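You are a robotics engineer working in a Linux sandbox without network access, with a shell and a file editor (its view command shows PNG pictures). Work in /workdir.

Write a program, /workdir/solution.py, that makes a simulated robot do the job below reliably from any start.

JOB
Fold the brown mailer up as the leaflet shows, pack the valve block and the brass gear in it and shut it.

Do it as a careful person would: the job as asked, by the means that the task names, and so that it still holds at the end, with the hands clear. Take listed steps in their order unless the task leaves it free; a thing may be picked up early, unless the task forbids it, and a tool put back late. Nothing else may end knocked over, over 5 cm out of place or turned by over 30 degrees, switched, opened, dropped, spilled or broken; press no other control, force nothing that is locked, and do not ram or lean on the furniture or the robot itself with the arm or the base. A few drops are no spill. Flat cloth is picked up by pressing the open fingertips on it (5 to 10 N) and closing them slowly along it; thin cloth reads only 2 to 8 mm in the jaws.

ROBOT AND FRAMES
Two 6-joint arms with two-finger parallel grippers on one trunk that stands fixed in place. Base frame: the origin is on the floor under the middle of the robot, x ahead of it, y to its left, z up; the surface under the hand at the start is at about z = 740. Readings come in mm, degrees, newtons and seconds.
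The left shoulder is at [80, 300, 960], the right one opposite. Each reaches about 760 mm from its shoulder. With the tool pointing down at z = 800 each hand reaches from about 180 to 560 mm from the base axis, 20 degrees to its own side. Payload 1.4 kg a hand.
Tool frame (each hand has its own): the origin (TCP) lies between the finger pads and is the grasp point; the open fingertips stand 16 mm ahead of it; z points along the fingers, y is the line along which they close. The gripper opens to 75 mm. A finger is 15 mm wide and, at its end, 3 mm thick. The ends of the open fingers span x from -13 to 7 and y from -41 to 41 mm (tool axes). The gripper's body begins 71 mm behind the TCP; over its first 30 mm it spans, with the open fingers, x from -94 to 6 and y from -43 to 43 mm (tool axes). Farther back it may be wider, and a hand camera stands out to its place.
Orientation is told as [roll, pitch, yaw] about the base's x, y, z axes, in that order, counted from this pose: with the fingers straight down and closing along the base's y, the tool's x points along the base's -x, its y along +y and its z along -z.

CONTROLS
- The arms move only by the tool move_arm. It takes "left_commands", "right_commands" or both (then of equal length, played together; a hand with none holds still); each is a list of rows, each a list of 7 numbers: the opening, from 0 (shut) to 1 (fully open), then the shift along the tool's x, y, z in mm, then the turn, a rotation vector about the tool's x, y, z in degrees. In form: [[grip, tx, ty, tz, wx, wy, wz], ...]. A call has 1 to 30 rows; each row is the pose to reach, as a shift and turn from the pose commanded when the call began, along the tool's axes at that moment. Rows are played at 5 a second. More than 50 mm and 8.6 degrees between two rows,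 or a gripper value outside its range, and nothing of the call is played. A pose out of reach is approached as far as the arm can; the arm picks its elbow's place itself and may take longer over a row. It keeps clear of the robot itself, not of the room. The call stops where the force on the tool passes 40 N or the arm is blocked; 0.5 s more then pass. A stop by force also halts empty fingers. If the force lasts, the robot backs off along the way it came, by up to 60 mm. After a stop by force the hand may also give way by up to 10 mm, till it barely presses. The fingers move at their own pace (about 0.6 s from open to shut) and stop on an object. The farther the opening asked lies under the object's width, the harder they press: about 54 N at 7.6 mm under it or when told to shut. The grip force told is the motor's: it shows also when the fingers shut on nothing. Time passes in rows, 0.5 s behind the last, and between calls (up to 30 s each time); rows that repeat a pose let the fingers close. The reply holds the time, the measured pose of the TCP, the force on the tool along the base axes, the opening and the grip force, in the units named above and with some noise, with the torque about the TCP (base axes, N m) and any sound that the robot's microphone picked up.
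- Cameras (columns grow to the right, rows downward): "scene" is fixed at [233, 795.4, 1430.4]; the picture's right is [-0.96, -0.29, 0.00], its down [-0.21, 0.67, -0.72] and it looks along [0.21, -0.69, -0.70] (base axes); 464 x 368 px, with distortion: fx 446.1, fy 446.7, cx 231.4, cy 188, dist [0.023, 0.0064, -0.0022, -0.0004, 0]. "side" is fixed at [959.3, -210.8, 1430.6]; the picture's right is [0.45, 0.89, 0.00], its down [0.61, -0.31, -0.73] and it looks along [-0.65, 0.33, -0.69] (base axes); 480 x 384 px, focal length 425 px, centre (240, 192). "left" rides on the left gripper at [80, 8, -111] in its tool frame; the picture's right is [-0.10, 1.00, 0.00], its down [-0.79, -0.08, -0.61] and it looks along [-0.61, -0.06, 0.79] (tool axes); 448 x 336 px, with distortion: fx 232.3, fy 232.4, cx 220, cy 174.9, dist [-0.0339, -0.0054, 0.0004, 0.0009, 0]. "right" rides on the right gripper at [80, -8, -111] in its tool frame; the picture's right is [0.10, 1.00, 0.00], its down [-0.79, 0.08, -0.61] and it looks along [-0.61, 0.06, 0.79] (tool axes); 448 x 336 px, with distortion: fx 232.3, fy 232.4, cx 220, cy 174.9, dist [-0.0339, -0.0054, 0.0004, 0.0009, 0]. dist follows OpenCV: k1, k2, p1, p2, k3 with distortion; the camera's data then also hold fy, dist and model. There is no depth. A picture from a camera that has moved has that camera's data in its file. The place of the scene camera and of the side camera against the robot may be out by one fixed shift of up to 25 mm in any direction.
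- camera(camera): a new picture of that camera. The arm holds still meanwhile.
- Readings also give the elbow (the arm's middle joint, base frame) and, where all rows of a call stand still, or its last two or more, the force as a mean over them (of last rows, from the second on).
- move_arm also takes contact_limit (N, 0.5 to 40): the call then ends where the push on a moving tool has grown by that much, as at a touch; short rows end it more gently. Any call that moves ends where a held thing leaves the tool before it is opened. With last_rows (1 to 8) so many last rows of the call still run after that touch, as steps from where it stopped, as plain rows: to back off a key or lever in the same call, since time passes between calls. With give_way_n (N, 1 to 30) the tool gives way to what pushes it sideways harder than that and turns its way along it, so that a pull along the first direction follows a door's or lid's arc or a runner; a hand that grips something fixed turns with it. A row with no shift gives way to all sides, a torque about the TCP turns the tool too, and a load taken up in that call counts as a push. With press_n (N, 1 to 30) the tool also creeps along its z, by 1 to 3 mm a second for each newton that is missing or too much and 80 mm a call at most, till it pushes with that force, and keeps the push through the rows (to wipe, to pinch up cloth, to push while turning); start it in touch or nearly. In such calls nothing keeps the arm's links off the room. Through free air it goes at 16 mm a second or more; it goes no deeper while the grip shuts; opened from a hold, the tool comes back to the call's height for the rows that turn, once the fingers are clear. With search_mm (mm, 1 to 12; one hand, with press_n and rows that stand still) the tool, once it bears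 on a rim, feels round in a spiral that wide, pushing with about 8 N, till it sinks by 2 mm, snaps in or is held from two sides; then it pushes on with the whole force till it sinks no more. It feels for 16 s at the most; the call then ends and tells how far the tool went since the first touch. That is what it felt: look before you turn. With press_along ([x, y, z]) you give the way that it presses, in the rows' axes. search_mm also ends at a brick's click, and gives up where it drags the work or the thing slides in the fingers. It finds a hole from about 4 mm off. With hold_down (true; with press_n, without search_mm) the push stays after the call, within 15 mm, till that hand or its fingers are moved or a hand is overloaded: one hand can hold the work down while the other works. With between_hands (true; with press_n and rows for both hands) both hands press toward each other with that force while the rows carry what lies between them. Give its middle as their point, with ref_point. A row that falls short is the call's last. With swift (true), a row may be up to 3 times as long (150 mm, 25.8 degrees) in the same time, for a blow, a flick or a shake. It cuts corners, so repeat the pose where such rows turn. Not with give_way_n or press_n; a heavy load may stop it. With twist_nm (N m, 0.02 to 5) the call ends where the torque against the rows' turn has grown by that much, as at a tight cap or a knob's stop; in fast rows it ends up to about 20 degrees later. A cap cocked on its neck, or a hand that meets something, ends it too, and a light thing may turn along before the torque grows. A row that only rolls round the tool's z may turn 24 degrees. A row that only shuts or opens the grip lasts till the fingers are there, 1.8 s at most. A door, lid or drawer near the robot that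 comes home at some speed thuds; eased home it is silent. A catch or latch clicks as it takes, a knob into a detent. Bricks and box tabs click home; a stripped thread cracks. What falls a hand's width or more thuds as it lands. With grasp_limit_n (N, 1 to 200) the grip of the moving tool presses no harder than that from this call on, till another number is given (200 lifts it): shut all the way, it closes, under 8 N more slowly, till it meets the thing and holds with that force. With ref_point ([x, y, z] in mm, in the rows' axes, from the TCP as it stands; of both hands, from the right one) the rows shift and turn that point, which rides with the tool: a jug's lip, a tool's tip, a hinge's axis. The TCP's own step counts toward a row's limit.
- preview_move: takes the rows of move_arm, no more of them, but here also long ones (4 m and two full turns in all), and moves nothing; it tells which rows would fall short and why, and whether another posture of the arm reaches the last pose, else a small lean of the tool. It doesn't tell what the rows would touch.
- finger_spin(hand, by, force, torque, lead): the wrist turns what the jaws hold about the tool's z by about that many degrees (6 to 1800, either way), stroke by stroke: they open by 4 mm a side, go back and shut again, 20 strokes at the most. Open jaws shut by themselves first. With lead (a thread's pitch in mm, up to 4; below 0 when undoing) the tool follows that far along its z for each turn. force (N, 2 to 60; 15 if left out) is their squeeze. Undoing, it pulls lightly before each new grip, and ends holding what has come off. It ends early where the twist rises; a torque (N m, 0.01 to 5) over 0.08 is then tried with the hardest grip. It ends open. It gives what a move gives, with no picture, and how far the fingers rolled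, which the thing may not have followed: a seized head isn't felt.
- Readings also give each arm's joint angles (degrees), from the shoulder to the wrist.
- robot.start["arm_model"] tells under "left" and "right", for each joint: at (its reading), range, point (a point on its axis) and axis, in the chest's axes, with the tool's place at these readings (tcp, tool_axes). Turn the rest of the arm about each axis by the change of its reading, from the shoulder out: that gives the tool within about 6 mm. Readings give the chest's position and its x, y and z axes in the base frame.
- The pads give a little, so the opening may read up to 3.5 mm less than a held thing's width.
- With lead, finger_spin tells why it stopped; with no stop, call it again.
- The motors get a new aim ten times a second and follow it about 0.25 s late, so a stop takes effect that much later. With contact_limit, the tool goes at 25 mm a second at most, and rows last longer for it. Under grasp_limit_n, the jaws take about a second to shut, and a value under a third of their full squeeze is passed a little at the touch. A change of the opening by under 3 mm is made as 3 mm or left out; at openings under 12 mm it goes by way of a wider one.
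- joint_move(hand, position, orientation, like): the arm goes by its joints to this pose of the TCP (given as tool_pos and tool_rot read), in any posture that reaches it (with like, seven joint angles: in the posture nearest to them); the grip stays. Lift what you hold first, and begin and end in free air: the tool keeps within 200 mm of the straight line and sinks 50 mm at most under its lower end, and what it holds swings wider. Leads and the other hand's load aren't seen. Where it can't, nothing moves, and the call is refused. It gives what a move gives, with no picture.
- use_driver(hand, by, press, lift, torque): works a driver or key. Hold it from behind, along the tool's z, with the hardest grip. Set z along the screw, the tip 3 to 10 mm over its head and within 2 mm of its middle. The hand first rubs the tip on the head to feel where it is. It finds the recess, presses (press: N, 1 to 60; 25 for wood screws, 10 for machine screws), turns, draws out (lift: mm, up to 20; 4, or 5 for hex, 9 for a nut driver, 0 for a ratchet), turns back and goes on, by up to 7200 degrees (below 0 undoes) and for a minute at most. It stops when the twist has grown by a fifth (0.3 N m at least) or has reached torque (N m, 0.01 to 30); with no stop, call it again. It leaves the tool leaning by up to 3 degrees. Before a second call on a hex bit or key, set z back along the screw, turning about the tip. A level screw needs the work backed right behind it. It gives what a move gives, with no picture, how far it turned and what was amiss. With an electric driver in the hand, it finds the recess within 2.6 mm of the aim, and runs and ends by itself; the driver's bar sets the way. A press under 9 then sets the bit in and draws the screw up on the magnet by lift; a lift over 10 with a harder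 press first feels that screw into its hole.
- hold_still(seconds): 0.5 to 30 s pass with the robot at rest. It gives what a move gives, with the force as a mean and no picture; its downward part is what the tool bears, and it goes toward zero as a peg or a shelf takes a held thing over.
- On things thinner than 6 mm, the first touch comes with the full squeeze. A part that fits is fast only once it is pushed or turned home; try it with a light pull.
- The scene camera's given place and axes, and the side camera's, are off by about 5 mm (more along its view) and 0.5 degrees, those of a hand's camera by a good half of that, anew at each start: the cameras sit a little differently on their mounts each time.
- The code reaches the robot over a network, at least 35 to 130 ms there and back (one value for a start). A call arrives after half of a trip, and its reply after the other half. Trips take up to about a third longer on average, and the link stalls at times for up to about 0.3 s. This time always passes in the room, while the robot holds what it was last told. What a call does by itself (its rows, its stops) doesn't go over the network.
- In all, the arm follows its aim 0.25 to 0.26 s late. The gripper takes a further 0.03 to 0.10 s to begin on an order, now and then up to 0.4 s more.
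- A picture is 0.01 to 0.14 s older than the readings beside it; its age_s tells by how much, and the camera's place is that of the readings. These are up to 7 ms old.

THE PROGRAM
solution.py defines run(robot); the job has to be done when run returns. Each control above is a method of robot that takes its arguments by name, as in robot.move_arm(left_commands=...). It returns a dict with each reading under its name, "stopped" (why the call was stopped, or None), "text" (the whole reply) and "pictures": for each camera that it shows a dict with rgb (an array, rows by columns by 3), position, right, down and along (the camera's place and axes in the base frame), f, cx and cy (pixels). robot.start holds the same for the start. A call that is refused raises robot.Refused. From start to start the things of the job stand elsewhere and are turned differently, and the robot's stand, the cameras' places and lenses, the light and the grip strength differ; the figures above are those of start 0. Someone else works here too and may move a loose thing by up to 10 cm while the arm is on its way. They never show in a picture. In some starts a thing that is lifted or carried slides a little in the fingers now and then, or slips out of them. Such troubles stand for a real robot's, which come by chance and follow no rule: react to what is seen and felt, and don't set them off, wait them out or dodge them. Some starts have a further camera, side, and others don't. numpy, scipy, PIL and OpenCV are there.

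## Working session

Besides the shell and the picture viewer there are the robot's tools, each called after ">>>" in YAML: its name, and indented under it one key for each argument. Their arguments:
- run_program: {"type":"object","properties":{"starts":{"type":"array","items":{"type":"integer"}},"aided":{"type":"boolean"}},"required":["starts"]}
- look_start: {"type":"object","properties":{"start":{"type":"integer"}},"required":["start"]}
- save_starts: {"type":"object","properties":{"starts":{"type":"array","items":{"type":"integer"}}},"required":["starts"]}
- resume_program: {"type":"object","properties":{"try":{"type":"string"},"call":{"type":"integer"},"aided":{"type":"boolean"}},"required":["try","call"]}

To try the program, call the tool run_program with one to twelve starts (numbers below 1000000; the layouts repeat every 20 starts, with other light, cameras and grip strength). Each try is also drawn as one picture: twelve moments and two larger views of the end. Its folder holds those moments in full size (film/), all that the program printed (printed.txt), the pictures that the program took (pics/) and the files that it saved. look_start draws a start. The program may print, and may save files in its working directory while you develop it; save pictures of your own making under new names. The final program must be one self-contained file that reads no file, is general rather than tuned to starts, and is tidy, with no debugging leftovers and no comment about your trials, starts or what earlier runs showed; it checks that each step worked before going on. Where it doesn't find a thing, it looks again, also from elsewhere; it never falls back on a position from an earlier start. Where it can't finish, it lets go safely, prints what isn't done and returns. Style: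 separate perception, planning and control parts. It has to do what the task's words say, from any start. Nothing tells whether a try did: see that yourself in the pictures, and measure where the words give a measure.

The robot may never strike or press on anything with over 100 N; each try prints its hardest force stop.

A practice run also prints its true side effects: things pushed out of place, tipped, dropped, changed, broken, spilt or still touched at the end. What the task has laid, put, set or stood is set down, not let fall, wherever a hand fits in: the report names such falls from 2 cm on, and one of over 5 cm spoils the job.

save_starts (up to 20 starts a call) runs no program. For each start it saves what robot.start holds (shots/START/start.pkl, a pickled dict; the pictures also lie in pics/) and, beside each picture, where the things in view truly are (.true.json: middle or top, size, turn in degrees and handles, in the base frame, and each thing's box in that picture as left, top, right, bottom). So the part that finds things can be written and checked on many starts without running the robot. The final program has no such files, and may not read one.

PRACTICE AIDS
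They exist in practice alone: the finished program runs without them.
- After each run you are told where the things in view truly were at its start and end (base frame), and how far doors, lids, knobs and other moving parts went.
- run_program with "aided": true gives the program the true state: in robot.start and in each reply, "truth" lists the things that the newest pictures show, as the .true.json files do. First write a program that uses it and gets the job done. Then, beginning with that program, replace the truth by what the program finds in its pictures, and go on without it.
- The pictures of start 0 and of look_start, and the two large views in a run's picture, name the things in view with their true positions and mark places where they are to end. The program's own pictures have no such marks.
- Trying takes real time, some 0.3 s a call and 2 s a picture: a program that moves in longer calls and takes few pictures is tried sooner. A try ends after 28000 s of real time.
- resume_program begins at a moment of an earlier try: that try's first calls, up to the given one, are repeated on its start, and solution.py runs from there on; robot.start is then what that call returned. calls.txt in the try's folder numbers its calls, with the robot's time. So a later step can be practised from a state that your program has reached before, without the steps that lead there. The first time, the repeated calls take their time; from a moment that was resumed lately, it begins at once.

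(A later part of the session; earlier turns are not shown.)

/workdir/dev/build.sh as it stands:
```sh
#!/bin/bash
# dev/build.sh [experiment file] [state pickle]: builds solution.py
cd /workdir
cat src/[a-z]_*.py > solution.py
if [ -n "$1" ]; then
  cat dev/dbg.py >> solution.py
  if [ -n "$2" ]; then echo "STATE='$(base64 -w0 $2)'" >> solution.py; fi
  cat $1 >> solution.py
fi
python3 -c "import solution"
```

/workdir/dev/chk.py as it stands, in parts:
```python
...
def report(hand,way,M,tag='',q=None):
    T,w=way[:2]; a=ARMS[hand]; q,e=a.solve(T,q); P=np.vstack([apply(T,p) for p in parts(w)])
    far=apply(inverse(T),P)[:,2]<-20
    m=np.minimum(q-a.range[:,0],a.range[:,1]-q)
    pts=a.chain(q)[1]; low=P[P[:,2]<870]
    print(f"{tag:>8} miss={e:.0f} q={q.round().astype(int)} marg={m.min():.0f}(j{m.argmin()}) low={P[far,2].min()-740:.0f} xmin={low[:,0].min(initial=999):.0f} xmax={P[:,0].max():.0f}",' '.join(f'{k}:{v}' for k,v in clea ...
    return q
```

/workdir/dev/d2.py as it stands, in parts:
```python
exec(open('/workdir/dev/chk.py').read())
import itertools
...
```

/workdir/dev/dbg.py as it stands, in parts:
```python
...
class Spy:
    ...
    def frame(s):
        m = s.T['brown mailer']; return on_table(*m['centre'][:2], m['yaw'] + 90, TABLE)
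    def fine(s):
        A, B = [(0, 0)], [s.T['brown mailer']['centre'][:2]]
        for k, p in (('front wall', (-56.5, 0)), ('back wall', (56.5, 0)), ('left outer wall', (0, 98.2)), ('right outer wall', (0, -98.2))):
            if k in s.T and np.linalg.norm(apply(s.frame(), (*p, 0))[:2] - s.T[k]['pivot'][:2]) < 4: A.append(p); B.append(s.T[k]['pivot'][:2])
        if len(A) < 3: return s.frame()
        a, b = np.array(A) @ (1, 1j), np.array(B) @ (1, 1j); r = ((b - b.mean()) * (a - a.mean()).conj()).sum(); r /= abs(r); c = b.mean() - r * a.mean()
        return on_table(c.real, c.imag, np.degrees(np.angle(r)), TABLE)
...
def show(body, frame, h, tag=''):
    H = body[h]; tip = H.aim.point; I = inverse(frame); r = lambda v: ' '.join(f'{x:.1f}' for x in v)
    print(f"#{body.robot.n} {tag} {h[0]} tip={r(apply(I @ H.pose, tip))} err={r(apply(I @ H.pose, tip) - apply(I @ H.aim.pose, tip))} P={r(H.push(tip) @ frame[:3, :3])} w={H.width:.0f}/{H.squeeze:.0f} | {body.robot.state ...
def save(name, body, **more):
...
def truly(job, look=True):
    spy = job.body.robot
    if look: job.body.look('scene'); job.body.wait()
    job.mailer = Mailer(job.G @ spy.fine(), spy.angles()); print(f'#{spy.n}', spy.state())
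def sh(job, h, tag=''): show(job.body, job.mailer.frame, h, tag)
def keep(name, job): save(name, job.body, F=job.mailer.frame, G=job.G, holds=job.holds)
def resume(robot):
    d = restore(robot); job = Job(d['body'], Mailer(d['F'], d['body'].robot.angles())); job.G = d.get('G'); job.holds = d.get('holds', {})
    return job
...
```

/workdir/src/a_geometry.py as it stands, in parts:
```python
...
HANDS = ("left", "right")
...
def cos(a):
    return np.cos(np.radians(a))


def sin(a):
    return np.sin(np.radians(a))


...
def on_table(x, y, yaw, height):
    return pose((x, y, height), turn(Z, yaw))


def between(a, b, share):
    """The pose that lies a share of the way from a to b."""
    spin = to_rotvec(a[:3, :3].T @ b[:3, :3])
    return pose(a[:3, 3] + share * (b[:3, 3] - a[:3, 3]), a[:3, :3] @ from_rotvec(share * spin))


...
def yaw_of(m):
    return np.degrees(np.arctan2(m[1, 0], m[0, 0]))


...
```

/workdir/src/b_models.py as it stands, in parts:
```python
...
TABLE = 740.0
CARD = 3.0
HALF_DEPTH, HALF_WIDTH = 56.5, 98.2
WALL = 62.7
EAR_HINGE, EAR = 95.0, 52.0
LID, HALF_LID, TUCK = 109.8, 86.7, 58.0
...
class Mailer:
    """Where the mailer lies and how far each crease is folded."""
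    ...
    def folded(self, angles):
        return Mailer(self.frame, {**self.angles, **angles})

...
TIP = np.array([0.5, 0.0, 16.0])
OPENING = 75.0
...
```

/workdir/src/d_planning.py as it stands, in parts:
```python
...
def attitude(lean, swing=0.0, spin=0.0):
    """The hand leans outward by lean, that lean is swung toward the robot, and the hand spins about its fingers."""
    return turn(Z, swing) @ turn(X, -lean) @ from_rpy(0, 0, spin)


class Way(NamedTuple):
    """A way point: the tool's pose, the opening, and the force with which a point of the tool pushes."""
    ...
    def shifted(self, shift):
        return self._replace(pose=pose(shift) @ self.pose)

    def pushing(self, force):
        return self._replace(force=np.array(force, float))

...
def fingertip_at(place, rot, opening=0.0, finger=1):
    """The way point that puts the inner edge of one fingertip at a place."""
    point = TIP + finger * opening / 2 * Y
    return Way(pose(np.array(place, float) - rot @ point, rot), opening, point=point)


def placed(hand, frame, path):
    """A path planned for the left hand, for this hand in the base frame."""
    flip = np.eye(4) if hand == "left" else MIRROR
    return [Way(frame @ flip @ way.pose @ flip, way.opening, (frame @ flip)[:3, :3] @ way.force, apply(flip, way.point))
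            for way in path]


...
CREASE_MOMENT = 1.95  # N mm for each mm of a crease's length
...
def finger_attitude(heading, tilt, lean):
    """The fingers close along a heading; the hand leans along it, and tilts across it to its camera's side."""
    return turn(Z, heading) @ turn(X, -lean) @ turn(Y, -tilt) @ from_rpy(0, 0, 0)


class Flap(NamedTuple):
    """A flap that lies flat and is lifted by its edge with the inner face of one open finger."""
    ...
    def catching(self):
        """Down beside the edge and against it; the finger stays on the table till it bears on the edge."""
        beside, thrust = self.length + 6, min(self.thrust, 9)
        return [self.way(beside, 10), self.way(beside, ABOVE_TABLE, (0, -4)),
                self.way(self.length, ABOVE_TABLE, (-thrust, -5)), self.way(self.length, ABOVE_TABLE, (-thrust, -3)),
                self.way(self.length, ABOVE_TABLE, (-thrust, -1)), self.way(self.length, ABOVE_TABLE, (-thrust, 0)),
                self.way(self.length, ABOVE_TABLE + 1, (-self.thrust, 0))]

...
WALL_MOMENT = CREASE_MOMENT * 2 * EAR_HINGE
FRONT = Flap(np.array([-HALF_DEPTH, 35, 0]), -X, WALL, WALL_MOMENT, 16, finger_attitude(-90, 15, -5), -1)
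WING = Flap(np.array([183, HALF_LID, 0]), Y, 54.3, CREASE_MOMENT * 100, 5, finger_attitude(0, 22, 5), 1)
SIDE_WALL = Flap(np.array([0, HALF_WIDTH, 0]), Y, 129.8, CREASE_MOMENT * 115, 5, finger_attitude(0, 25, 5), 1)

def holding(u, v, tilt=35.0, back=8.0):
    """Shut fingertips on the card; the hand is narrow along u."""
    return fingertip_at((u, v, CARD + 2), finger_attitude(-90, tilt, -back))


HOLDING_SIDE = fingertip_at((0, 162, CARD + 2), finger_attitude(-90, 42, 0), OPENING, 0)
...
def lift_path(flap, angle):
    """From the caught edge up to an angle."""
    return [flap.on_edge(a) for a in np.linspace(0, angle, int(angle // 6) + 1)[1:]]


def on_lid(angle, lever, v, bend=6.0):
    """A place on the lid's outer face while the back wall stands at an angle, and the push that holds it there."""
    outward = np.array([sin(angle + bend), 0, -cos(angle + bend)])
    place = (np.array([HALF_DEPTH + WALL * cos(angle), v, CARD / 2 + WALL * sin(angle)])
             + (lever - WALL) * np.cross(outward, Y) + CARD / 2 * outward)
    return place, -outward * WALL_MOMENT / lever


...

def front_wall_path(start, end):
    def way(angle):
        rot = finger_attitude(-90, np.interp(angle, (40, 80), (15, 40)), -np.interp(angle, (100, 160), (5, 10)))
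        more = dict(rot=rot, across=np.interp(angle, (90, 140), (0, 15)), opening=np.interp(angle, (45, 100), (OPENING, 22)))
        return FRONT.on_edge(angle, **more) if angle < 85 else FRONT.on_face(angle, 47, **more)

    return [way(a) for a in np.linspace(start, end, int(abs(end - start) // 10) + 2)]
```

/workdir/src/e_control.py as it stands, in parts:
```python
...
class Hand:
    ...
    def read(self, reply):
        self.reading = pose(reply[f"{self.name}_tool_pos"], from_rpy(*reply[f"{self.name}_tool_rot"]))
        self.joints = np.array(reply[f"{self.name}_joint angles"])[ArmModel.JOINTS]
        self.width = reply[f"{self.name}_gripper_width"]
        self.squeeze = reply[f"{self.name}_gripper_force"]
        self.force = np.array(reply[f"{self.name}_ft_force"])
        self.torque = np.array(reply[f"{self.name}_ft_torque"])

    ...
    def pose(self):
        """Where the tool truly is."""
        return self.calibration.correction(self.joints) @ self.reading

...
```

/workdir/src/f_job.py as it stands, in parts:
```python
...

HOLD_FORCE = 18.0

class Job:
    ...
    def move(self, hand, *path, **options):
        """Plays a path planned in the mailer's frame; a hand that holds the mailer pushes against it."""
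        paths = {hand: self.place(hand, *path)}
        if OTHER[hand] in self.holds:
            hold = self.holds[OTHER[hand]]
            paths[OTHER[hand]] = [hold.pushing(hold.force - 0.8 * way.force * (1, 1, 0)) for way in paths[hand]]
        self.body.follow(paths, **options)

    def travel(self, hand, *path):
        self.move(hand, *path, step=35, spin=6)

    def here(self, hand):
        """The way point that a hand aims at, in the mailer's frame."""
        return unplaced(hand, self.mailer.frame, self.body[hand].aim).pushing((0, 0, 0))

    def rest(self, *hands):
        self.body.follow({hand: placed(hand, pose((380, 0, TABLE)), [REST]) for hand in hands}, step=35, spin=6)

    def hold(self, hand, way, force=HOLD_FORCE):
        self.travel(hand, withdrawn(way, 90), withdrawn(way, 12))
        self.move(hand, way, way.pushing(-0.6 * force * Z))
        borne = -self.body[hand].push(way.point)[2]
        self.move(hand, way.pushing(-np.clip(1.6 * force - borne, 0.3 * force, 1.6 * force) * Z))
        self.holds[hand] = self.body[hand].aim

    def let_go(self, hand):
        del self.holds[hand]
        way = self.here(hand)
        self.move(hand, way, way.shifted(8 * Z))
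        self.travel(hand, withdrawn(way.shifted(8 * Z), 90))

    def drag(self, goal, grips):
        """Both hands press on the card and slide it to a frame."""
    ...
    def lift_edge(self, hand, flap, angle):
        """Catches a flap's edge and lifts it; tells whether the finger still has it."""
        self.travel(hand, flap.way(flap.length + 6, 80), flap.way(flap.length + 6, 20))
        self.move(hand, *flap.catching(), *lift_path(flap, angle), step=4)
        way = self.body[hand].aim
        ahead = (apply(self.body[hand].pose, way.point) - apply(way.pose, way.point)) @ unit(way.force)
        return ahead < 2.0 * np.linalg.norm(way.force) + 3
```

>>> resume_program:
  try: "029_start17"
  call: 60
  aided: true

```text
start 17: the program ran to its end; ended at 153 s after 32 calls; force stops 0; side effects: mailer right inner is still touched; picture: runs/032_start17/film.png
truly, at the start (base frame, mm): brown mailer middle [379.0, 4.0, 741.0], turned -98.0 degrees; valve block middle [484.0, 325.0, 748.0], turned -75.0 degrees; brown mailer inside top [383.0, 3.0, 743.0], turned -98.0 degrees; brass gear middle [558.0, -288.0, 748.0], turned 89.0 degrees; brown mailer right inner wall middle [351.0, -194.0, 741.0], turned to 0.0 degrees (shut 90.0, open 0.0); brown mailer left inner wall middle [406.0, 201.0, 741.0], turned to 0.0 degrees (shut 90.0, open 0.0); brown mailer right wall top middle [356.0, -160.0, 741.0], turned to 0.0 degrees (shut 90.0, open 0.0); brown mailer left wall top middle [402.0, 167.0, 741.0], turned to 0.0 degrees (shut 90.0, open 0.0); brown mailer right outer wall middle [360.0, -125.0, 741.0], turned to -0.0 degrees (shut 90.0, open 0.0); brown mailer right front ear middle [276.0, -103.0, 741.0], turned to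 -0.0 degrees (shut 90.0, open 0.0); brown mailer left front ear middle [310.0, 135.0, 741.0], turned to -0.0 degrees (shut 90.0, open 0.0)
truly, at the end (base frame, mm): brown mailer middle [375.0, -4.0, 742.0], turned -96.0 degrees; valve block middle [484.0, 325.0, 748.0], turned -75.0 degrees; brown mailer inside top [379.0, -5.0, 743.0], turned -96.0 degrees; brass gear middle [558.0, -288.0, 748.0], turned 89.0 degrees; brown mailer right wall top middle [358.0, -168.0, 741.0], turned to -0.3 degrees (shut 90.0, open 0.0); brown mailer right inner wall middle [354.0, -202.0, 741.0], turned to 0.3 degrees (shut 90.0, open 0.0); brown mailer right outer wall middle [361.0, -134.0, 742.0], turned to -0.0 degrees (shut 90.0, open 0.0); brown mailer right front ear middle [276.0, -114.0, 742.0], turned to 0.0 degrees (shut 90.0, open 0.0); brown mailer right back ear middle [449.0, -133.0, 742.0], turned to 0.0 degrees (shut 90.0, open 0.0); brown mailer left back ear middle [474.0, 106.0, 742.0], turned to 0.0 degrees (shut 90.0, open 0.0); brown mailer left inner wall middle [396.0, 194.0, 742.0], turned to 0.0 degrees (shut 90.0, open 0.0); brown mailer left wall top middle [393.0, 160.0, 742.0], turned to 0.2 degrees (shut 90.0, open 0.0); brown mailer left lid wing middle [561.0, 87.0, 742.0], turned to 0.0 degrees (shut 90.0, open 0.0); brown mailer left outer wall middle [389.0, 125.0, 742.0], turned to 0.0 degrees (shut 90.0, open 0.0); brown mailer right lid wing middle [537.0, -133.0, 742.0], turned to 0.0 degrees (shut 90.0, open 0.0); brown mailer front wall middle [288.0, 5.0, 742.0], turned to 0.0 degrees (shut 90.0, open 0.0)
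truly, parts that move: brown mailer right inner wall turns from 90 (shut) to 0 (open) degrees: 0 at the start, 0 to 0.3 on the way, 0.3 at the end; brown mailer left inner wall turns from 90 (shut) to 0 (open) degrees: 0 at the start, 0 to 0 on the way, 0 at the end; brown mailer right wall top turns from 90 (shut) to 0 (open) degrees: 0 at the start, -0.3 to 0.2 on the way, -0.3 at the end; brown mailer left wall top turns from 90 (shut) to 0 (open) degrees: 0 at the start, 0 to 0.2 on the way, 0.2 at the end; brown mailer right outer wall turns from 90 (shut) to 0 (open) degrees: -0 at the start, -0 to -0 on the way, -0 at the end; brown mailer right front ear turns from 90 (shut) to 0 (open) degrees: -0 at the start, -0 to -0 on the way, 0 at the end; brown mailer left front ear turns from 90 (shut) to 0 (open) degrees: -0 at the start, -0 to -0 on the way, 0 at the end; brown mailer right back ear turns from 90 (shut) to 0 (open) degrees: 0 at the start, 0 to 0 on the way, 0 at the end
#65 [313, 2, 741] y-9 t0 
#65 hold r tip=-7.6 -10.2 3.5 err=0.3 -1.4 -1.5 P=1.3 4.0 -15.6 w=0/39 | [313, 2, 741] y-9 t0 
False
#68 lift l tip=183.4 96.0 41.1 err=0.4 -16.2 1.4 P=4.2 -1.7 -0.9 w=75/0 | [314, 3, 741] y-11 t0 
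#71 under l tip=179.3 105.3 5.4 err=-0.7 1.3 -0.6 P=-2.9 -1.8 1.2 w=75/0 | [314, 2, 741] y-12 t0 
#72  l tip=174.5 89.2 40.3 err=-2.0 -2.4 4.5 P=-3.0 -1.5 1.6 w=75/0 | [314, 2, 741] y-12 t0 
#73  l tip=160.5 73.4 63.5 err=-6.1 -4.6 5.2 P=-3.8 -0.8 0.5 w=75/0 | [314, 2, 741] y-12 t0 
#74  l tip=121.9 75.6 101.1 err=-10.4 -2.4 1.6 P=-3.9 -0.5 0.2 w=75/0 | [314, 2, 741] y-12 t0 
#75  l tip=58.4 78.5 120.6 err=-14.8 0.5 -3.7 P=-3.4 -0.9 0.8 w=75/0 | [314, 2, 741] y-12 t0 
#76  l tip=4.5 81.4 113.4 err=-15.2 3.4 -6.4 P=-3.5 -0.6 0.2 w=75/0 | [314, 2, 741] y-12 t0 
#77  l tip=130.0 78.1 100.9 err=1.1 0.1 -1.2 P=3.0 0.1 -0.0 w=75/0 | [314, 2, 741] y-12 t0 
#78 off l tip=133.8 166.2 106.7 err=5.1 -0.3 -0.7 P=3.7 2.5 0.0 w=75/0 | [314, 2, 741] y-12 t0 
#82 [314, 2, 741] y-12 t0 
#88 [375, -4, 742] y-6 t0 
SAVED s3 88
#91 hold r tip=-3.3 -164.2 2.4 err=-3.3 -2.2 -2.6 P=-0.2 5.2 -16.9 w=75/0 | [375, -4, 742] y-6 t0 
#92 EXTRA {'left hand out of reach, approached as far as the arm can': 'row 14 (row 14: joint 4 at its end (1 is at the shoulder); short by 11.0 mm and 6.0 degrees)'} None
y", line 767, in travel
    self.move(hand, *path, step=35, spin=6)
    ~~~~~~~~~^^^^^^^^^^^^^^^^^^^^^^^^^^^^^^
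  File "solution.py", line 764, in move
    self.body.follow(paths, **options)
    ~~~~~~~~~~~~~~~~^^^^^^^^^^^^^^^^^^
  File "solution.py", line 710, in follow
    self._send(self.robot.move_arm, paths, **arguments, **options)
    ~~~~~~~~~~^^^^^^^^^^^^^^^^^^^^^^^^^^^^^^^^^^^^^^^^^^^^^^^^^^^^
  File "solution.py", line 696, in _send
    raise Trouble(f"a move did not get through ({reason})")
sol.Trouble: a move did not get through (left hand out of reach, approached as far as the arm can: row 14 (row 14: joint 4 at its end (1 is at the shoulder); short by 11.0 mm and 6.0 degrees))
```

```bash
cd /workdir
python3 - <<'EOF'
s=open('src/d_planning.py').read()
s=s.replace("""WING = Flap(np.array([183, HALF_LID, 0]), Y, 54.3, CREASE_MOMENT * 100, 5, finger_attitude(0, 22, 5), 1)
""","""BACK_EAR = Flap(np.array([83, EAR_HINGE, 0]), Y, EAR, CREASE_MOMENT * 58, 8, finger_attitude(0, 12, 6), 1)
""")
a=s.index('def on_lid'); b=s.index('def front_wall_path')
s=s[:a]+'''def behind_back_wall(angle, lever, v, gap):
    """A place outside the back wall, or the lid that goes on from it, and the push that holds the wall there."""
    bend = min(angle, 13) * max(0, 1 - WALL / lever)
    outward = np.array([sin(angle + bend), 0, -cos(angle + bend)])
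    top = np.array([HALF_DEPTH + WALL * cos(angle), v, CARD / 2 + WALL * sin(angle)])
    place = top + (lever - WALL) * np.cross(outward, Y) + (CARD / 2 + gap) * outward
    return place, -outward * min(1, angle / 13) * WALL_MOMENT / lever


def ear_root_path():
    """One open finger slides in under the raised ear and lifts the back wall by the ear's root."""
    rot = attitude(62, 20)
    path = [fingertip_at((u, v, z), rot, OPENING) for u, v, z in ((88, 165, 50), (90, 158, 8), (100, 128, 6))]
    for angle in (0, 6, 13, 22, 32, 42, 52):
        place, push = behind_back_wall(angle, 49, np.interp(angle, (6, 22), (102, 92)), np.interp(angle, (0, 22), (-5, -2)))
        path.append(fingertip_at(place, rot, OPENING).pushing(push - 2.5 * Y))
    return path


def back_wall_path(start, end):
    """Shut fingers carry the lid's far end over, and press the lid down above the floor."""
    def way(angle):
        share = np.interp(angle, (95, 140), (0, 1))
        rot = between(pose(rot=attitude(72, 10)), pose(rot=finger_attitude(-90, 42, 5)), share)[:3, :3]
        place, push = behind_back_wall(angle, np.interp(angle, (115, 155), (176, 120)), 84 - 16 * share, 7 - 3.5 * share)
        point = TIP - 24 * (1 - share) * Z
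        return Way(pose(place - rot @ point, rot), 0.0, push, point)

    return [way(a) for a in np.linspace(start, end, int(abs(end - start) // 8) + 2)]


'''+s[b:]
open('src/d_planning.py','w').write(s)
EOF
cat > dev/c1.py <<'EOF'
exec(open('/workdir/dev/chk.py').read())
for x0 in (295,360):
    F=on_table(x0,0,0,TABLE); M=Mailer(F); q=None; print('x0',x0)
    for w,a in zip(ear_root_path(),(0,0,0,0,6,13,22,32,42,52)): 
        if a in (0,22,52): q=report('left',placed('left',F,[w])[0],M.folded({'left back ear':28,'back':a}),f'root{a}',q)
    for a in (15,50,80,105)+((120,135,150,163) if x0>300 else ()): q=report('left',placed('left',F,back_wall_path(a,a))[0],M.folded({'left back ear':28,'back':a,'lid':8}),f'up{a}',q)
    report('right',placed('right',F,[holding(15,15,35,22)])[0],M.folded({'back':105,'lid':8}),'hold')
EOF
python3 dev/c1.py
```

```text
x0 295
   root0 miss=0 q=[ -3  30 133 -12  33  34] marg=31(j4) low=60 xmin=257 xmax=462 
   root0 miss=0 q=[ -1  39 133 -23  33  36] marg=31(j4) low=18 xmin=251 xmax=464 
   root0 miss=0 q=[  4  41 132 -30  36  43] marg=34(j4) low=16 xmin=261 xmax=474 
   root0 miss=0 q=[  8  42 131 -35  39  49] marg=37(j4) low=15 xmin=266 xmax=480 back:4@a lbe:-3@b
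  root22 miss=0 q=[ 10  39 132 -34  40  51] marg=38(j4) low=30 xmin=263 xmax=476 back:-3@a lbe:-7@b
  root52 miss=0 q=[ 10  33 136 -33  40  51] marg=38(j4) low=50 xmin=247 xmax=461 back:-2@a lbe:-7@b
    up15 miss=0 q=[  7  63  86 -12  25  45] marg=23(j4) low=32 xmin=402 xmax=605 lid:-1@B tuck:-1@A lw:5@a
    up50 miss=0 q=[  8  40 108 -12  25  47] marg=23(j4) low=118 xmin=435 xmax=544 lid:1@a tuck:-1@A lw:5@c
    up80 miss=0 q=[ 10  22 131 -19  27  50] marg=25(j4) low=153 xmin=999 xmax=459 lid:0@a tuck:1@A lw:4@a
   up105 miss=0 q=[ 15   9 140  -5  28  22] marg=26(j4) low=154 xmin=999 xmax=397 lid:-2@a tuck:-2@A lw:6@a
    hold miss=0 q=[ 50  27 144 -31  82 -45] marg=31(j2) low=36 xmin=212 xmax=326 floor:-1@a lid:-3@y tuck:1@y rw:-1@y
x0 360
   root0 miss=0 q=[ -2  38 116  -4  33  34] marg=31(j4) low=60 xmin=322 xmax=527 
   root0 miss=0 q=[ -1  46 115 -13  33  36] marg=31(j4) low=18 xmin=316 xmax=529 
   root0 miss=0 q=[  3  48 114 -18  36  42] marg=34(j4) low=16 xmin=326 xmax=539 
   root0 miss=0 q=[  7  49 113 -22  38  47] marg=36(j4) low=15 xmin=331 xmax=545 back:4@a lbe:-3@b
  root22 miss=0 q=[  8  46 114 -22  39  49] marg=37(j4) low=30 xmin=328 xmax=541 back:-3@a lbe:-7@b
  root52 miss=0 q=[  9  40 119 -21  39  49] marg=37(j4) low=50 xmin=312 xmax=526 back:-2@a lbe:-7@b
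    up15 miss=0 q=[ 6 76 56  6 24 43] marg=22(j4) low=32 xmin=467 xmax=670 lid:-1@B tuck:-1@A lw:5@a
    up50 miss=0 q=[ 7 51 86  0 25 45] marg=23(j4) low=118 xmin=500 xmax=609 lid:1@a tuck:-1@A lw:5@c
    up80 miss=0 q=[  9  32 113  -9  26  47] marg=24(j4) low=153 xmin=999 xmax=524 lid:0@a tuck:1@A lw:4@a
   up105 miss=0 q=[ 12  20 123   5  27  18] marg=25(j4) low=154 xmin=999 xmax=462 lid:-2@a tuck:-2@A lw:6@a
   up120 miss=0 q=[ 18  16 123  21  34 -20] marg=32(j4) low=134 xmin=999 xmax=430 lid:-3@A tuck:-1@A lw:4@a
   up135 miss=0 q=[ 26  13 128  21  47 -45] marg=45(j4) low=113 xmin=276 xmax=383 lid:-1@A
   up150 miss=0 q=[ 29  16 133  12  52 -52] marg=42(j2) low=87 xmin=266 xmax=363 lid:1@A
   up163 miss=0 q=[ 29  20 135   4  52 -52] marg=40(j2) low=59 xmin=262 xmax=359 lid:1@A
    hold miss=0 q=[ 41  32 132 -23  77 -51] marg=43(j2) low=36 xmin=277 xmax=391 floor:-1@a lid:-3@y tuck:1@y rw:-1@y
```

```bash
cd /workdir && cat > dev/x9.py <<'EOF'
def main(robot):
    job = resume(robot); body = job.body; spy = body.robot
    job.hold('right', holding(15, 15, 35, 22)); truly(job); sh(job, 'right', 'hold')
    print(job.lift_edge('left', BACK_EAR, 70)); sh(job, 'left', 'lift')
    job.move('left', job.here('left'), job.here('left').shifted(35 * Y))
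    p = ear_root_path(); job.travel('left', p[0]); job.move('left', *p[1:4]); sh(job, 'left', 'under')
    for k in (4, 6, 8): job.move('left', *p[k:k + 2], step=5); sh(job, 'left')
    job.move('left', job.here('left').shifted((15, 10, -15)), p[1].shifted(12 * Z)); sh(job, 'left', 'off')
    p = back_wall_path(12, 12)[0].pushing((0, 0, 0)); job.travel('left', p.shifted((-30, 130, 20)), p.shifted((0, 100, 0)), p)
    for a, b in ((15, 40), (40, 70), (70, 98)): job.move('left', *back_wall_path(a, b)); sh(job, 'left')
    job.travel('left', *[w.pushing((0, 0, 0)) for w in back_wall_path(90, 40)]); sh(job, 'left')
    job.travel('left', job.here('left').shifted(110 * Y))
    job.let_go('right'); truly(job); job.rest('left')
    job.drag(on_table(358, 0, 0, TABLE), {h: fingertip_at((-15, 135, 3.5), attitude(15, 15)) for h in HANDS}); truly(job)
    keep('s3', job)
    job.hold('right', HOLDING_SIDE); sh(job, 'right', 'hold')
    p = back_wall_path(40, 40)[0].pushing((0, 0, 0)); job.travel('left', p.shifted((-30, 130, 0)), p.shifted((0, 100, 0)), p)
    for a, b in ((45, 65), (65, 90), (90, 120), (120, 150), (150, 163)): job.move('left', *back_wall_path(a, b)); sh(job, 'left')
    job.travel('left', *[w.pushing((0, 0, 0)) for w in back_wall_path(160, 75)]); sh(job, 'left')
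    job.travel('left', job.here('left').shifted(110 * Y)); job.let_go('right'); truly(job)
    keep('s4', job)
EOF
dev/build.sh dev/x9.py runs/029_start17/s2.pkl
```

```text
(no output)
```

>>> resume_program:
  try: "029_start17"
  call: 60
  aided: true

```text
start 17: the program ran to its end; ended at 116 s after 16 calls; force stops 0; side effects: mailer is still touched; picture: runs/033_start17/film.png
truly, at the start (base frame, mm): brown mailer middle [379.0, 4.0, 741.0], turned -98.0 degrees; valve block middle [484.0, 325.0, 748.0], turned -75.0 degrees; brown mailer inside top [383.0, 3.0, 743.0], turned -98.0 degrees; brass gear middle [558.0, -288.0, 748.0], turned 89.0 degrees; brown mailer right inner wall middle [351.0, -194.0, 741.0], turned to 0.0 degrees (shut 90.0, open 0.0); brown mailer left inner wall middle [406.0, 201.0, 741.0], turned to 0.0 degrees (shut 90.0, open 0.0); brown mailer right wall top middle [356.0, -160.0, 741.0], turned to 0.0 degrees (shut 90.0, open 0.0); brown mailer left wall top middle [402.0, 167.0, 741.0], turned to 0.0 degrees (shut 90.0, open 0.0); brown mailer right outer wall middle [360.0, -125.0, 741.0], turned to -0.0 degrees (shut 90.0, open 0.0); brown mailer right front ear middle [276.0, -103.0, 741.0], turned to -0.0 degrees (shut 90.0, open 0.0); brown mailer left front ear middle [310.0, 135.0, 741.0], turned to -0.0 degrees (shut 90.0, open 0.0)
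truly, at the end (base frame, mm): brown mailer middle [314.0, -14.0, 741.0], turned -103.0 degrees; valve block middle [484.0, 325.0, 748.0], turned -75.0 degrees; brown mailer inside top [318.0, -15.0, 743.0], turned -103.0 degrees; brass gear middle [558.0, -288.0, 748.0], turned 89.0 degrees; brown mailer back wall middle [400.0, -34.0, 742.0], turned to 0.0 degrees (shut 90.0, open 0.0); brown mailer left lid wing middle [509.0, 54.0, 742.0], turned to 0.0 degrees (shut 90.0, open 0.0); brown mailer front wall middle [228.0, 6.0, 742.0], turned to 0.0 degrees (shut 90.0, open 0.0); brown mailer right outer wall middle [285.0, -141.0, 742.0], turned to 0.0 degrees (shut 90.0, open 0.0); brown mailer right back ear middle [371.0, -151.0, 742.0], turned to 0.0 degrees (shut 90.0, open 0.0); brown mailer left outer wall middle [343.0, 112.0, 742.0], turned to 0.0 degrees (shut 90.0, open 0.0); brown mailer left back ear middle [425.0, 83.0, 742.0], turned to 0.0 degrees (shut 90.0, open 0.0); brown mailer right front ear middle [202.0, -111.0, 742.0], turned to 0.0 degrees (shut 90.0, open 0.0); brown mailer right wall top middle [277.0, -175.0, 742.0], turned to 0.2 degrees (shut 90.0, open 0.0); brown mailer left front ear middle [257.0, 122.0, 742.0], turned to 0.0 degrees (shut 90.0, open 0.0); brown mailer lid middle [484.0, -54.0, 741.0], turned to -0.0 degrees (shut 90.0, open 0.0); brown mailer left wall top middle [351.0, 146.0, 742.0], turned to 0.2 degrees (shut 90.0, open 0.0)
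truly, parts that move: brown mailer right inner wall turns from 90 (shut) to 0 (open) degrees: 0 at the start, 0 to 0 on the way, 0 at the end; brown mailer left inner wall turns from 90 (shut) to 0 (open) degrees: 0 at the start, 0 to 0 on the way, 0 at the end; brown mailer right wall top turns from 90 (shut) to 0 (open) degrees: 0 at the start, 0 to 0.2 on the way, 0.2 at the end; brown mailer left wall top turns from 90 (shut) to 0 (open) degrees: 0 at the start, 0 to 0.2 on the way, 0.2 at the end; brown mailer right outer wall turns from 90 (shut) to 0 (open) degrees: -0 at the start, -0 to -0 on the way, 0 at the end; brown mailer right front ear turns from 90 (shut) to 0 (open) degrees: -0 at the start, -0 to -0 on the way, 0 at the end; brown mailer left front ear turns from 90 (shut) to 0 (open) degrees: -0 at the start, -0 to -0 on the way, 0 at the end; brown mailer right back ear turns from 90 (shut) to 0 (open) degrees: 0 at the start, 0 to 0 on the way, 0 at the end
#65 [312, 1, 741] y-9 t0 
#65 hold r tip=13.7 -19.9 4.1 err=1.2 -2.1 -0.9 P=2.2 2.6 -11.3 w=0/39 | [312, 1, 741] y-9 t0 
True
#68 lift l tip=82.5 105.9 36.8 err=-0.5 -6.9 -0.1 P=4.2 -2.0 0.2 w=75/0 | [309, -10, 741] y-13 t0 
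#71 under l tip=101.9 98.6 7.4 err=-3.6 -3.4 2.4 P=0.8 -0.2 -2.4 w=75/0 | [309, -10, 741] y-13 t0 
#72  l tip=99.8 87.5 28.5 err=-4.1 -10.2 14.3 P=-1.9 -0.8 1.7 w=75/0 | [309, -10, 741] y-13 t0 
#73  l tip=84.8 79.6 40.8 err=-13.0 -12.4 12.9 P=-2.7 -0.5 2.3 w=75/0 | [311, -11, 741] y-13 t0 
#74  l tip=62.9 79.4 48.6 err=-23.4 -12.6 8.2 P=-2.3 -0.9 1.6 w=75/0 | [314, -13, 741] y-13 t0 
#75 off l tip=90.9 159.2 20.5 err=0.9 1.2 0.5 P=1.7 2.7 -0.2 w=75/0 | [314, -14, 741] y-13 t0 
#76 EXTRA {'left hand out of reach, approached as far as the arm can': 'row 7 (row 7: joint 3 at its end (1 is at the shoulder); short by 12.0 mm and 1.0 degrees)'} None
ine 763, in travel
    self.move(hand, *path, step=35, spin=6)
    ~~~~~~~~~^^^^^^^^^^^^^^^^^^^^^^^^^^^^^^
  File "solution.py", line 760, in move
    self.body.follow(paths, **options)
    ~~~~~~~~~~~~~~~~^^^^^^^^^^^^^^^^^^
  File "solution.py", line 706, in follow
    self._send(self.robot.move_arm, paths, **arguments, **options)
    ~~~~~~~~~~^^^^^^^^^^^^^^^^^^^^^^^^^^^^^^^^^^^^^^^^^^^^^^^^^^^^
  File "solution.py", line 692, in _send
    raise Trouble(f"a move did not get through ({reason})")
<run_path>.Trouble: a move did not get through (left hand out of reach, approached as far as the arm can: row 7 (row 7: joint 3 at its end (1 is at the shoulder); short by 12.0 mm and 1.0 degrees))
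```

```bash
cd /workdir && python3 - <<'EOF'
s=open('src/f_job.py').read()
s=s.replace("""        self.move(hand, way, way.pushing(-0.6 * force * Z))
        borne = -self.body[hand].push(way.point)[2]
        self.move(hand, way.pushing(-np.clip(1.6 * force - borne, 0.3 * force, 1.6 * force) * Z))
""","""        self.move(hand, way, way.pushing(-force * Z))
""").replace("HOLD_FORCE = 18.0","HOLD_FORCE = 20.0")
open('src/f_job.py','w').write(s)
s=open('src/d_planning.py').read()
s=s.replace("return fingertip_at((u, v, CARD + 2), finger_attitude(-90, tilt, -back))","return fingertip_at((u, v, CARD + 5 * sin(tilt) + 3 * sin(back)), finger_attitude(-90, tilt, -back))")
open('src/d_planning.py','w').write(s)
s=open('dev/dbg.py').read()
s=s.replace("""P={r(H.push(tip) @ frame[:3, :3])} w""","""P={r(H.push(tip) @ frame[:3, :3])} |F|={np.linalg.norm(H.force):.0f} w""")
s=s.replace("""return f"{[round(x) for x in m['centre']]} y{m['yaw']+90:.0f} t{m['tilt']} \"""","""f = s.fine()
        return f"{f[0,3]:.1f} {f[1,3]:.1f} y{yaw_of(f):.1f} t{m['tilt']} \"""")
open('dev/dbg.py','w').write(s)
EOF
cat > dev/x9.py <<'EOF'
def main(robot):
    job = resume(robot); body = job.body; spy = body.robot
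    job.hold('right', holding(15, 15, 35, 22)); truly(job); sh(job, 'right', 'hold')
    flap = BACK_EAR
    job.travel('left', flap.way(flap.length + 6, 80), flap.way(flap.length + 6, 20))
    for w in flap.catching() + lift_path(flap, 24): job.move('left', w, step=4); sh(job, 'left'); sh(job, 'right')
EOF
dev/build.sh dev/x9.py runs/029_start17/s2.pkl
```

```text
(no output)
```

>>> resume_program:
  try: "029_start17"
  call: 60
  aided: true

```text
start 17: the program ran to its end; ended at 103 s after 16 calls; force stops 0; side effects: mailer is still touched; mailer left back ear is still touched; picture: runs/034_start17/film.png
truly, at the start (base frame, mm): brown mailer middle [379.0, 4.0, 741.0], turned -98.0 degrees; valve block middle [484.0, 325.0, 748.0], turned -75.0 degrees; brown mailer inside top [383.0, 3.0, 743.0], turned -98.0 degrees; brass gear middle [558.0, -288.0, 748.0], turned 89.0 degrees; brown mailer right inner wall middle [351.0, -194.0, 741.0], turned to 0.0 degrees (shut 90.0, open 0.0); brown mailer left inner wall middle [406.0, 201.0, 741.0], turned to 0.0 degrees (shut 90.0, open 0.0); brown mailer right wall top middle [356.0, -160.0, 741.0], turned to 0.0 degrees (shut 90.0, open 0.0); brown mailer left wall top middle [402.0, 167.0, 741.0], turned to 0.0 degrees (shut 90.0, open 0.0); brown mailer right outer wall middle [360.0, -125.0, 741.0], turned to -0.0 degrees (shut 90.0, open 0.0); brown mailer right front ear middle [276.0, -103.0, 741.0], turned to -0.0 degrees (shut 90.0, open 0.0); brown mailer left front ear middle [310.0, 135.0, 741.0], turned to -0.0 degrees (shut 90.0, open 0.0)
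truly, at the end (base frame, mm): brown mailer middle [311.0, 0.0, 741.0], turned -99.0 degrees; valve block middle [484.0, 325.0, 748.0], turned -75.0 degrees; brown mailer inside top [315.0, -1.0, 743.0], turned -99.0 degrees; brass gear middle [558.0, -288.0, 748.0], turned 89.0 degrees; brown mailer left back ear middle [414.0, 103.0, 752.0], turned to 23.6 degrees (shut 90.0, open 0.0); brown mailer back wall middle [398.0, -14.0, 741.0], turned to 0.0 degrees (shut 90.0, open 0.0); brown mailer left outer wall middle [330.0, 128.0, 741.0], turned to -0.0 degrees (shut 90.0, open 0.0); brown mailer front wall middle [224.0, 13.0, 742.0], turned to 0.0 degrees (shut 90.0, open 0.0); brown mailer left lid wing middle [500.0, 82.0, 742.0], turned to 0.0 degrees (shut 90.0, open 0.0); brown mailer right outer wall middle [291.0, -129.0, 742.0], turned to 0.0 degrees (shut 90.0, open 0.0); brown mailer left wall top middle [336.0, 163.0, 742.0], turned to 0.2 degrees (shut 90.0, open 0.0); brown mailer right back ear middle [379.0, -132.0, 742.0], turned to 0.0 degrees (shut 90.0, open 0.0); brown mailer left inner wall middle [341.0, 196.0, 742.0], turned to 0.0 degrees (shut 90.0, open 0.0); brown mailer right front ear middle [207.0, -106.0, 742.0], turned to 0.0 degrees (shut 90.0, open 0.0); brown mailer right wall top middle [286.0, -163.0, 742.0], turned to 0.2 degrees (shut 90.0, open 0.0); brown mailer lid middle [483.0, -27.0, 741.0], turned to -0.0 degrees (shut 90.0, open 0.0)
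truly, parts that move: brown mailer right inner wall turns from 90 (shut) to 0 (open) degrees: 0 at the start, 0 to 0 on the way, 0 at the end; brown mailer left inner wall turns from 90 (shut) to 0 (open) degrees: 0 at the start, 0 to 0 on the way, 0 at the end; brown mailer right wall top turns from 90 (shut) to 0 (open) degrees: 0 at the start, 0 to 0.2 on the way, 0.2 at the end; brown mailer left wall top turns from 90 (shut) to 0 (open) degrees: 0 at the start, 0 to 0.2 on the way, 0.2 at the end; brown mailer right outer wall turns from 90 (shut) to 0 (open) degrees: -0 at the start, -0 to -0 on the way, 0 at the end; brown mailer right front ear turns from 90 (shut) to 0 (open) degrees: -0 at the start, -0 to -0 on the way, 0 at the end; brown mailer left front ear turns from 90 (shut) to 0 (open) degrees: -0 at the start, -0 to -0 on the way, 0 at the end; brown mailer right back ear turns from 90 (shut) to 0 (open) degrees: 0 at the start, 0 to 0 on the way, 0 at the end
#64 311.0 -0.6 y-8.7 t0 
#64 hold r tip=9.0 -25.6 -3.0 err=-4.6 -9.3 -10.0 P=1.5 3.6 -23.3 |F|=24 w=0/39 | 311.0 -0.6 y-8.7 t0 
#66  l tip=82.4 153.3 9.8 err=-0.6 0.3 -0.2 P=0.3 0.5 -2.0 |F|=2 w=75/0 | 311.0 -0.6 y-8.7 t0 
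#66  r tip=9.1 -25.6 -3.0 err=-4.4 -9.4 -10.0 P=2.3 3.3 -24.2 |F|=24 w=0/39 | 311.0 -0.6 y-8.7 t0 
#67  l tip=79.6 154.4 0.2 err=-3.4 1.4 -1.8 P=1.7 -0.3 -8.0 |F|=8 w=75/0 | 311.0 -0.6 y-8.7 t0 
#67  r tip=9.1 -25.7 -3.0 err=-4.4 -9.4 -10.0 P=1.6 2.2 -22.9 |F|=23 w=0/40 | 311.0 -0.6 y-8.7 t0 
#68  l tip=79.3 143.2 0.5 err=-3.7 -3.8 -1.5 P=3.3 -8.5 -5.6 |F|=11 w=75/0 | 311.0 -0.6 y-8.7 t0 
#68  r tip=10.4 -20.1 1.1 err=-3.1 -3.8 -5.9 P=5.4 11.0 -29.0 |F|=31 w=0/39 | 311.0 -0.6 y-8.7 t0 
#69  l tip=79.5 142.9 0.9 err=-3.5 -4.1 -1.1 P=-0.9 -6.6 -3.3 |F|=8 w=75/0 | 311.0 -0.6 y-8.7 t0 
#69  r tip=10.4 -20.0 1.1 err=-3.1 -3.8 -5.9 P=5.8 11.1 -28.8 |F|=31 w=0/39 | 311.0 -0.6 y-8.7 t0 
#70  l tip=79.8 143.1 1.2 err=-3.2 -3.9 -0.8 P=-1.8 -5.3 -5.7 |F|=8 w=75/0 | 311.0 -0.6 y-8.7 t0 
#70  r tip=10.4 -19.9 1.1 err=-3.2 -3.6 -5.9 P=5.3 9.8 -27.4 |F|=29 w=0/39 | 311.0 -0.6 y-8.7 t0 
#71  l tip=80.0 143.1 1.2 err=-3.0 -3.9 -0.8 P=2.4 -8.1 -1.8 |F|=8 w=75/1 | 311.0 -0.6 y-8.7 t0 
#71  r tip=10.4 -19.9 1.1 err=-3.1 -3.7 -5.9 P=5.0 10.4 -28.2 |F|=30 w=0/39 | 311.0 -0.6 y-8.7 t0 
#72  l tip=80.0 143.1 1.6 err=-3.0 -3.9 -1.4 P=-2.0 -5.6 -0.9 |F|=6 w=75/0 | 311.0 -0.6 y-8.7 t0 
#72  r tip=10.4 -19.9 1.1 err=-3.1 -3.7 -5.9 P=5.0 10.8 -26.1 |F|=28 w=0/40 | 311.0 -0.6 y-8.7 t0 
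#73  l tip=80.1 142.9 7.0 err=-2.9 -3.8 -0.5 P=0.1 -7.3 2.3 |F|=7 w=75/0 | 311.0 -0.6 y-8.7 t0 lbe=5
#73  r tip=10.4 -19.9 1.1 err=-3.1 -3.7 -5.9 P=6.3 10.9 -28.2 |F|=30 w=0/39 | 311.0 -0.6 y-8.7 t0 lbe=5
#74  l tip=80.1 142.2 12.8 err=-2.9 -3.6 0.0 P=0.3 -6.4 3.3 |F|=7 w=75/0 | 311.0 -0.4 y-8.7 t0 lbe=12
#74  r tip=10.4 -19.9 1.1 err=-3.1 -3.7 -5.9 P=5.1 10.9 -26.4 |F|=28 w=0/39 | 311.0 -0.4 y-8.7 t0 lbe=12
#75  l tip=80.0 140.5 18.1 err=-3.0 -4.0 0.0 P=-0.1 -8.4 1.8 |F|=8 w=75/0 | 311.0 -0.4 y-8.7 t0 lbe=18
#75  r tip=10.4 -19.9 1.1 err=-3.1 -3.7 -5.9 P=5.3 10.7 -27.8 |F|=30 w=0/39 | 311.0 -0.4 y-8.7 t0 lbe=18
#76  l tip=79.9 139.5 22.7 err=-3.1 -3.0 -0.4 P=0.4 -7.1 2.3 |F|=7 w=75/1 | 311.0 -0.4 y-8.7 t0 lbe=24
#76  r tip=10.3 -19.9 1.0 err=-3.2 -3.7 -6.0 P=4.9 9.0 -28.0 |F|=29 w=0/40 | 311.0 -0.4 y-8.7 t0 lbe=24
```

```bash
cd /workdir && cat > dev/x9.py <<'EOF'
def main(robot):
    job = resume(robot); body = job.body; spy = body.robot
    job.drag(on_table(312, 0, 0, TABLE), {h: fingertip_at((10, 135, 3.5), attitude(15, 15)) for h in HANDS}); truly(job); job.rest('left')
    job.hold('right', holding(15, 15, 35, 22)); truly(job); sh(job, 'right', 'hold')
    print(job.lift_edge('left', BACK_EAR, 70)); sh(job, 'left', 'lift')
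    job.move('left', job.here('left'), job.here('left').shifted(35 * Y))
    p = ear_root_path(); job.travel('left', p[0]); job.move('left', *p[1:4]); sh(job, 'left', 'under')
    for k in (4, 6, 8): job.move('left', *p[k:k + 2], step=5); sh(job, 'left')
    job.move('left', job.here('left').shifted((15, 10, -15)), p[1].shifted(12 * Z)); sh(job, 'left', 'off')
    p = back_wall_path(12, 12)[0].pushing((0, 0, 0)); job.travel('left', p.shifted((-30, 130, 20)), p.shifted((0, 100, 0)), p)
    for a, b in ((15, 40), (40, 70), (70, 98)): job.move('left', *back_wall_path(a, b)); sh(job, 'left')
    job.travel('left', *[w.pushing((0, 0, 0)) for w in back_wall_path(90, 40)]); sh(job, 'left')
    job.travel('left', job.here('left').shifted(110 * Y))
    job.let_go('right'); truly(job); job.rest('left')
    job.drag(on_table(358, 0, 0, TABLE), {h: fingertip_at((-15, 135, 3.5), attitude(15, 15)) for h in HANDS}); truly(job)
    keep('s3', job)
    job.hold('right', HOLDING_SIDE); sh(job, 'right', 'hold')
    p = back_wall_path(40, 40)[0].pushing((0, 0, 0)); job.travel('left', p.shifted((-30, 130, 0)), p.shifted((0, 100, 0)), p)
    for a, b in ((45, 65), (65, 90), (90, 120), (120, 150), (150, 163)): job.move('left', *back_wall_path(a, b)); sh(job, 'left')
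    job.travel('left', *[w.pushing((0, 0, 0)) for w in back_wall_path(160, 75)]); sh(job, 'left')
    job.travel('left', job.here('left').shifted(110 * Y)); job.let_go('right'); truly(job)
    keep('s4', job)
EOF
dev/build.sh dev/x9.py runs/029_start17/s2.pkl
```

```text
(no output)
```

>>> resume_program:
  try: "029_start17"
  call: 60
  aided: true

```text
start 17: the program ran to its end; ended at 197 s after 50 calls; force stops 0; side effects: none; picture: runs/035_start17/film.png
truly, at the start (base frame, mm): brown mailer middle [379.0, 4.0, 741.0], turned -98.0 degrees; valve block middle [484.0, 325.0, 748.0], turned -75.0 degrees; brown mailer inside top [383.0, 3.0, 743.0], turned -98.0 degrees; brass gear middle [558.0, -288.0, 748.0], turned 89.0 degrees; brown mailer right inner wall middle [351.0, -194.0, 741.0], turned to 0.0 degrees (shut 90.0, open 0.0); brown mailer left inner wall middle [406.0, 201.0, 741.0], turned to 0.0 degrees (shut 90.0, open 0.0); brown mailer right wall top middle [356.0, -160.0, 741.0], turned to 0.0 degrees (shut 90.0, open 0.0); brown mailer left wall top middle [402.0, 167.0, 741.0], turned to 0.0 degrees (shut 90.0, open 0.0); brown mailer right outer wall middle [360.0, -125.0, 741.0], turned to -0.0 degrees (shut 90.0, open 0.0); brown mailer right front ear middle [276.0, -103.0, 741.0], turned to -0.0 degrees (shut 90.0, open 0.0); brown mailer left front ear middle [310.0, 135.0, 741.0], turned to -0.0 degrees (shut 90.0, open 0.0)
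truly, at the end (base frame, mm): brown mailer middle [365.0, 0.0, 742.0], turned -90.0 degrees; valve block middle [484.0, 325.0, 748.0], turned -75.0 degrees; brown mailer inside top [369.0, 0.0, 743.0], turned -90.0 degrees; brass gear middle [558.0, -288.0, 748.0], turned 89.0 degrees; brown mailer right inner wall middle [364.0, -200.0, 742.0], turned to 0.5 degrees (shut 90.0, open 0.0); brown mailer right wall top middle [364.0, -165.0, 742.0], turned to -0.2 degrees (shut 90.0, open 0.0); brown mailer right outer wall middle [364.0, -130.0, 742.0], turned to 0.0 degrees (shut 90.0, open 0.0); brown mailer right front ear middle [278.0, -120.0, 742.0], turned to 0.0 degrees (shut 90.0, open 0.0); brown mailer right back ear middle [451.0, -121.0, 742.0], turned to 0.0 degrees (shut 90.0, open 0.0); brown mailer left back ear middle [452.0, 108.0, 763.0], turned to 57.3 degrees (shut 90.0, open 0.0); brown mailer left inner wall middle [366.0, 199.0, 742.0], turned to 0.0 degrees (shut 90.0, open 0.0); brown mailer left wall top middle [366.0, 164.0, 742.0], turned to 0.2 degrees (shut 90.0, open 0.0); brown mailer left outer wall middle [366.0, 130.0, 742.0], turned to -0.0 degrees (shut 90.0, open 0.0); brown mailer left lid wing middle [540.0, 109.0, 742.0], turned to -0.0 degrees (shut 90.0, open 0.0); brown mailer right lid wing middle [539.0, -112.0, 742.0], turned to -0.0 degrees (shut 90.0, open 0.0); brown mailer back wall middle [453.0, -1.0, 742.0], turned to -0.0 degrees (shut 90.0, open 0.0)
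truly, parts that move: brown mailer right inner wall turns from 90 (shut) to 0 (open) degrees: 0 at the start, 0 to 0.5 on the way, 0.5 at the end; brown mailer left inner wall turns from 90 (shut) to 0 (open) degrees: 0 at the start, 0 to 0 on the way, 0 at the end; brown mailer right wall top turns from 90 (shut) to 0 (open) degrees: 0 at the start, -0.4 to 0.2 on the way, -0.2 at the end; brown mailer left wall top turns from 90 (shut) to 0 (open) degrees: 0 at the start, 0 to 0.2 on the way, 0.2 at the end; brown mailer right outer wall turns from 90 (shut) to 0 (open) degrees: -0 at the start, -0 to -0 on the way, 0 at the end; brown mailer right front ear turns from 90 (shut) to 0 (open) degrees: -0 at the start, -0 to -0 on the way, 0 at the end; brown mailer left front ear turns from 90 (shut) to 0 (open) degrees: -0 at the start, -0 to -0 on the way, 0 at the end; brown mailer right back ear turns from 90 (shut) to 0 (open) degrees: 0 at the start, 0 to 0 on the way, 0 at the end
#65 314.6 -0.6 y-1.4 t0 
#70 315.6 0.0 y-1.3 t0 
#70 hold r tip=6.2 -24.2 -3.5 err=-7.8 -8.5 -10.5 P=2.7 3.3 -23.8 |F|=25 w=0/40 | 315.6 0.0 y-1.3 t0 
True
#73 lift l tip=79.4 127.0 39.3 err=-3.6 14.2 2.4 P=3.9 -8.4 -5.7 |F|=11 w=75/0 | 315.6 0.2 y-1.5 t0 lbe=48
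#76 under l tip=102.3 101.1 3.4 err=-3.2 -0.9 -1.6 P=3.0 -2.7 -1.7 |F|=5 w=75/0 | 315.6 0.0 y-1.6 t0 lbe=31
#77  l tip=102.9 95.7 17.1 err=-0.9 -1.9 2.9 P=-3.2 -3.7 9.4 |F|=11 w=75/0 | 317.2 0.0 y-2.3 t0 B=12 lbe=66
#78  l tip=86.4 81.3 40.1 err=-11.4 -10.7 12.2 P=-1.6 -0.5 2.9 |F|=3 w=75/0 | 317.2 -0.2 y-2.4 t0 lbe=108
#79  l tip=65.5 80.6 48.0 err=-20.8 -11.4 7.6 P=-2.6 -1.5 2.3 |F|=4 w=75/0 | 317.2 -0.2 y-2.4 t0 lbe=106
#80 off l tip=90.5 158.1 18.8 err=0.5 0.1 -1.2 P=-1.6 -0.1 2.2 |F|=3 w=75/0 | 317.2 0.0 y-2.3 t0 lbe=58
#82  l tip=185.0 82.2 121.0 err=-1.1 -1.8 0.2 P=-4.8 -0.3 2.5 |F|=5 w=0/39 | 317.2 0.0 y-2.3 t0 lbe=58
#83  l tip=103.9 83.4 170.5 err=-5.2 -0.6 0.8 P=-3.3 0.0 2.4 |F|=4 w=0/40 | 317.2 0.0 y-2.3 t0 lbe=58
#84  l tip=18.3 82.7 174.3 err=-5.4 -0.3 -0.4 P=-2.6 0.6 2.4 |F|=3 w=0/39 | 317.2 0.0 y-2.3 t0 lbe=58
#85  l tip=186.0 83.1 120.5 err=-0.2 -0.9 -0.3 P=4.2 0.5 -0.7 |F|=4 w=0/40 | 317.2 0.0 y-2.3 t0 lbe=58
#90 317.6 0.0 y-2.0 t0 lbe=58
#96 363.8 -1.0 y0.0 t0 lbe=57
SAVED s3 96
#98 hold r tip=-7.2 -164.7 -0.6 err=-7.2 -2.7 -5.6 P=-0.9 5.1 -24.9 |F|=28 w=75/0 | 363.8 -0.8 y0.0 t0 lbe=57
#100  l tip=121.0 83.4 163.8 err=-2.5 -0.6 -0.7 P=-4.6 0.5 2.6 |F|=5 w=0/39 | 364.2 -0.8 y0.0 t0 lbe=57
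#101  l tip=43.9 83.9 175.8 err=-4.5 -0.1 -1.8 P=-3.3 0.7 1.0 |F|=4 w=0/40 | 364.2 -0.8 y0.0 t0 lbe=57
#102  l tip=-42.0 76.8 141.7 err=-6.6 1.7 -1.8 P=0.0 -0.1 2.4 |F|=3 w=0/39 | 364.4 -0.8 y-0.2 t0 lbe=57
#103  l tip=-64.0 74.4 57.0 err=-9.2 6.4 -6.0 P=1.0 0.0 -2.7 |F|=2 w=0/40 | 364.4 -0.6 y-0.3 t0 lbe=57
#104  l tip=-64.6 74.2 30.7 err=-5.7 6.2 -4.8 P=0.8 -0.6 -3.1 |F|=2 w=0/40 | 364.6 -0.6 y-0.3 t0 lbe=57
#105  l tip=95.6 84.3 173.8 err=1.3 0.3 0.2 P=2.5 -0.2 -0.7 |F|=3 w=0/39 | 364.6 -0.6 y-0.3 t0 lbe=57
#110 364.8 -0.4 y-0.6 t0 lbe=57
SAVED s4 110
```

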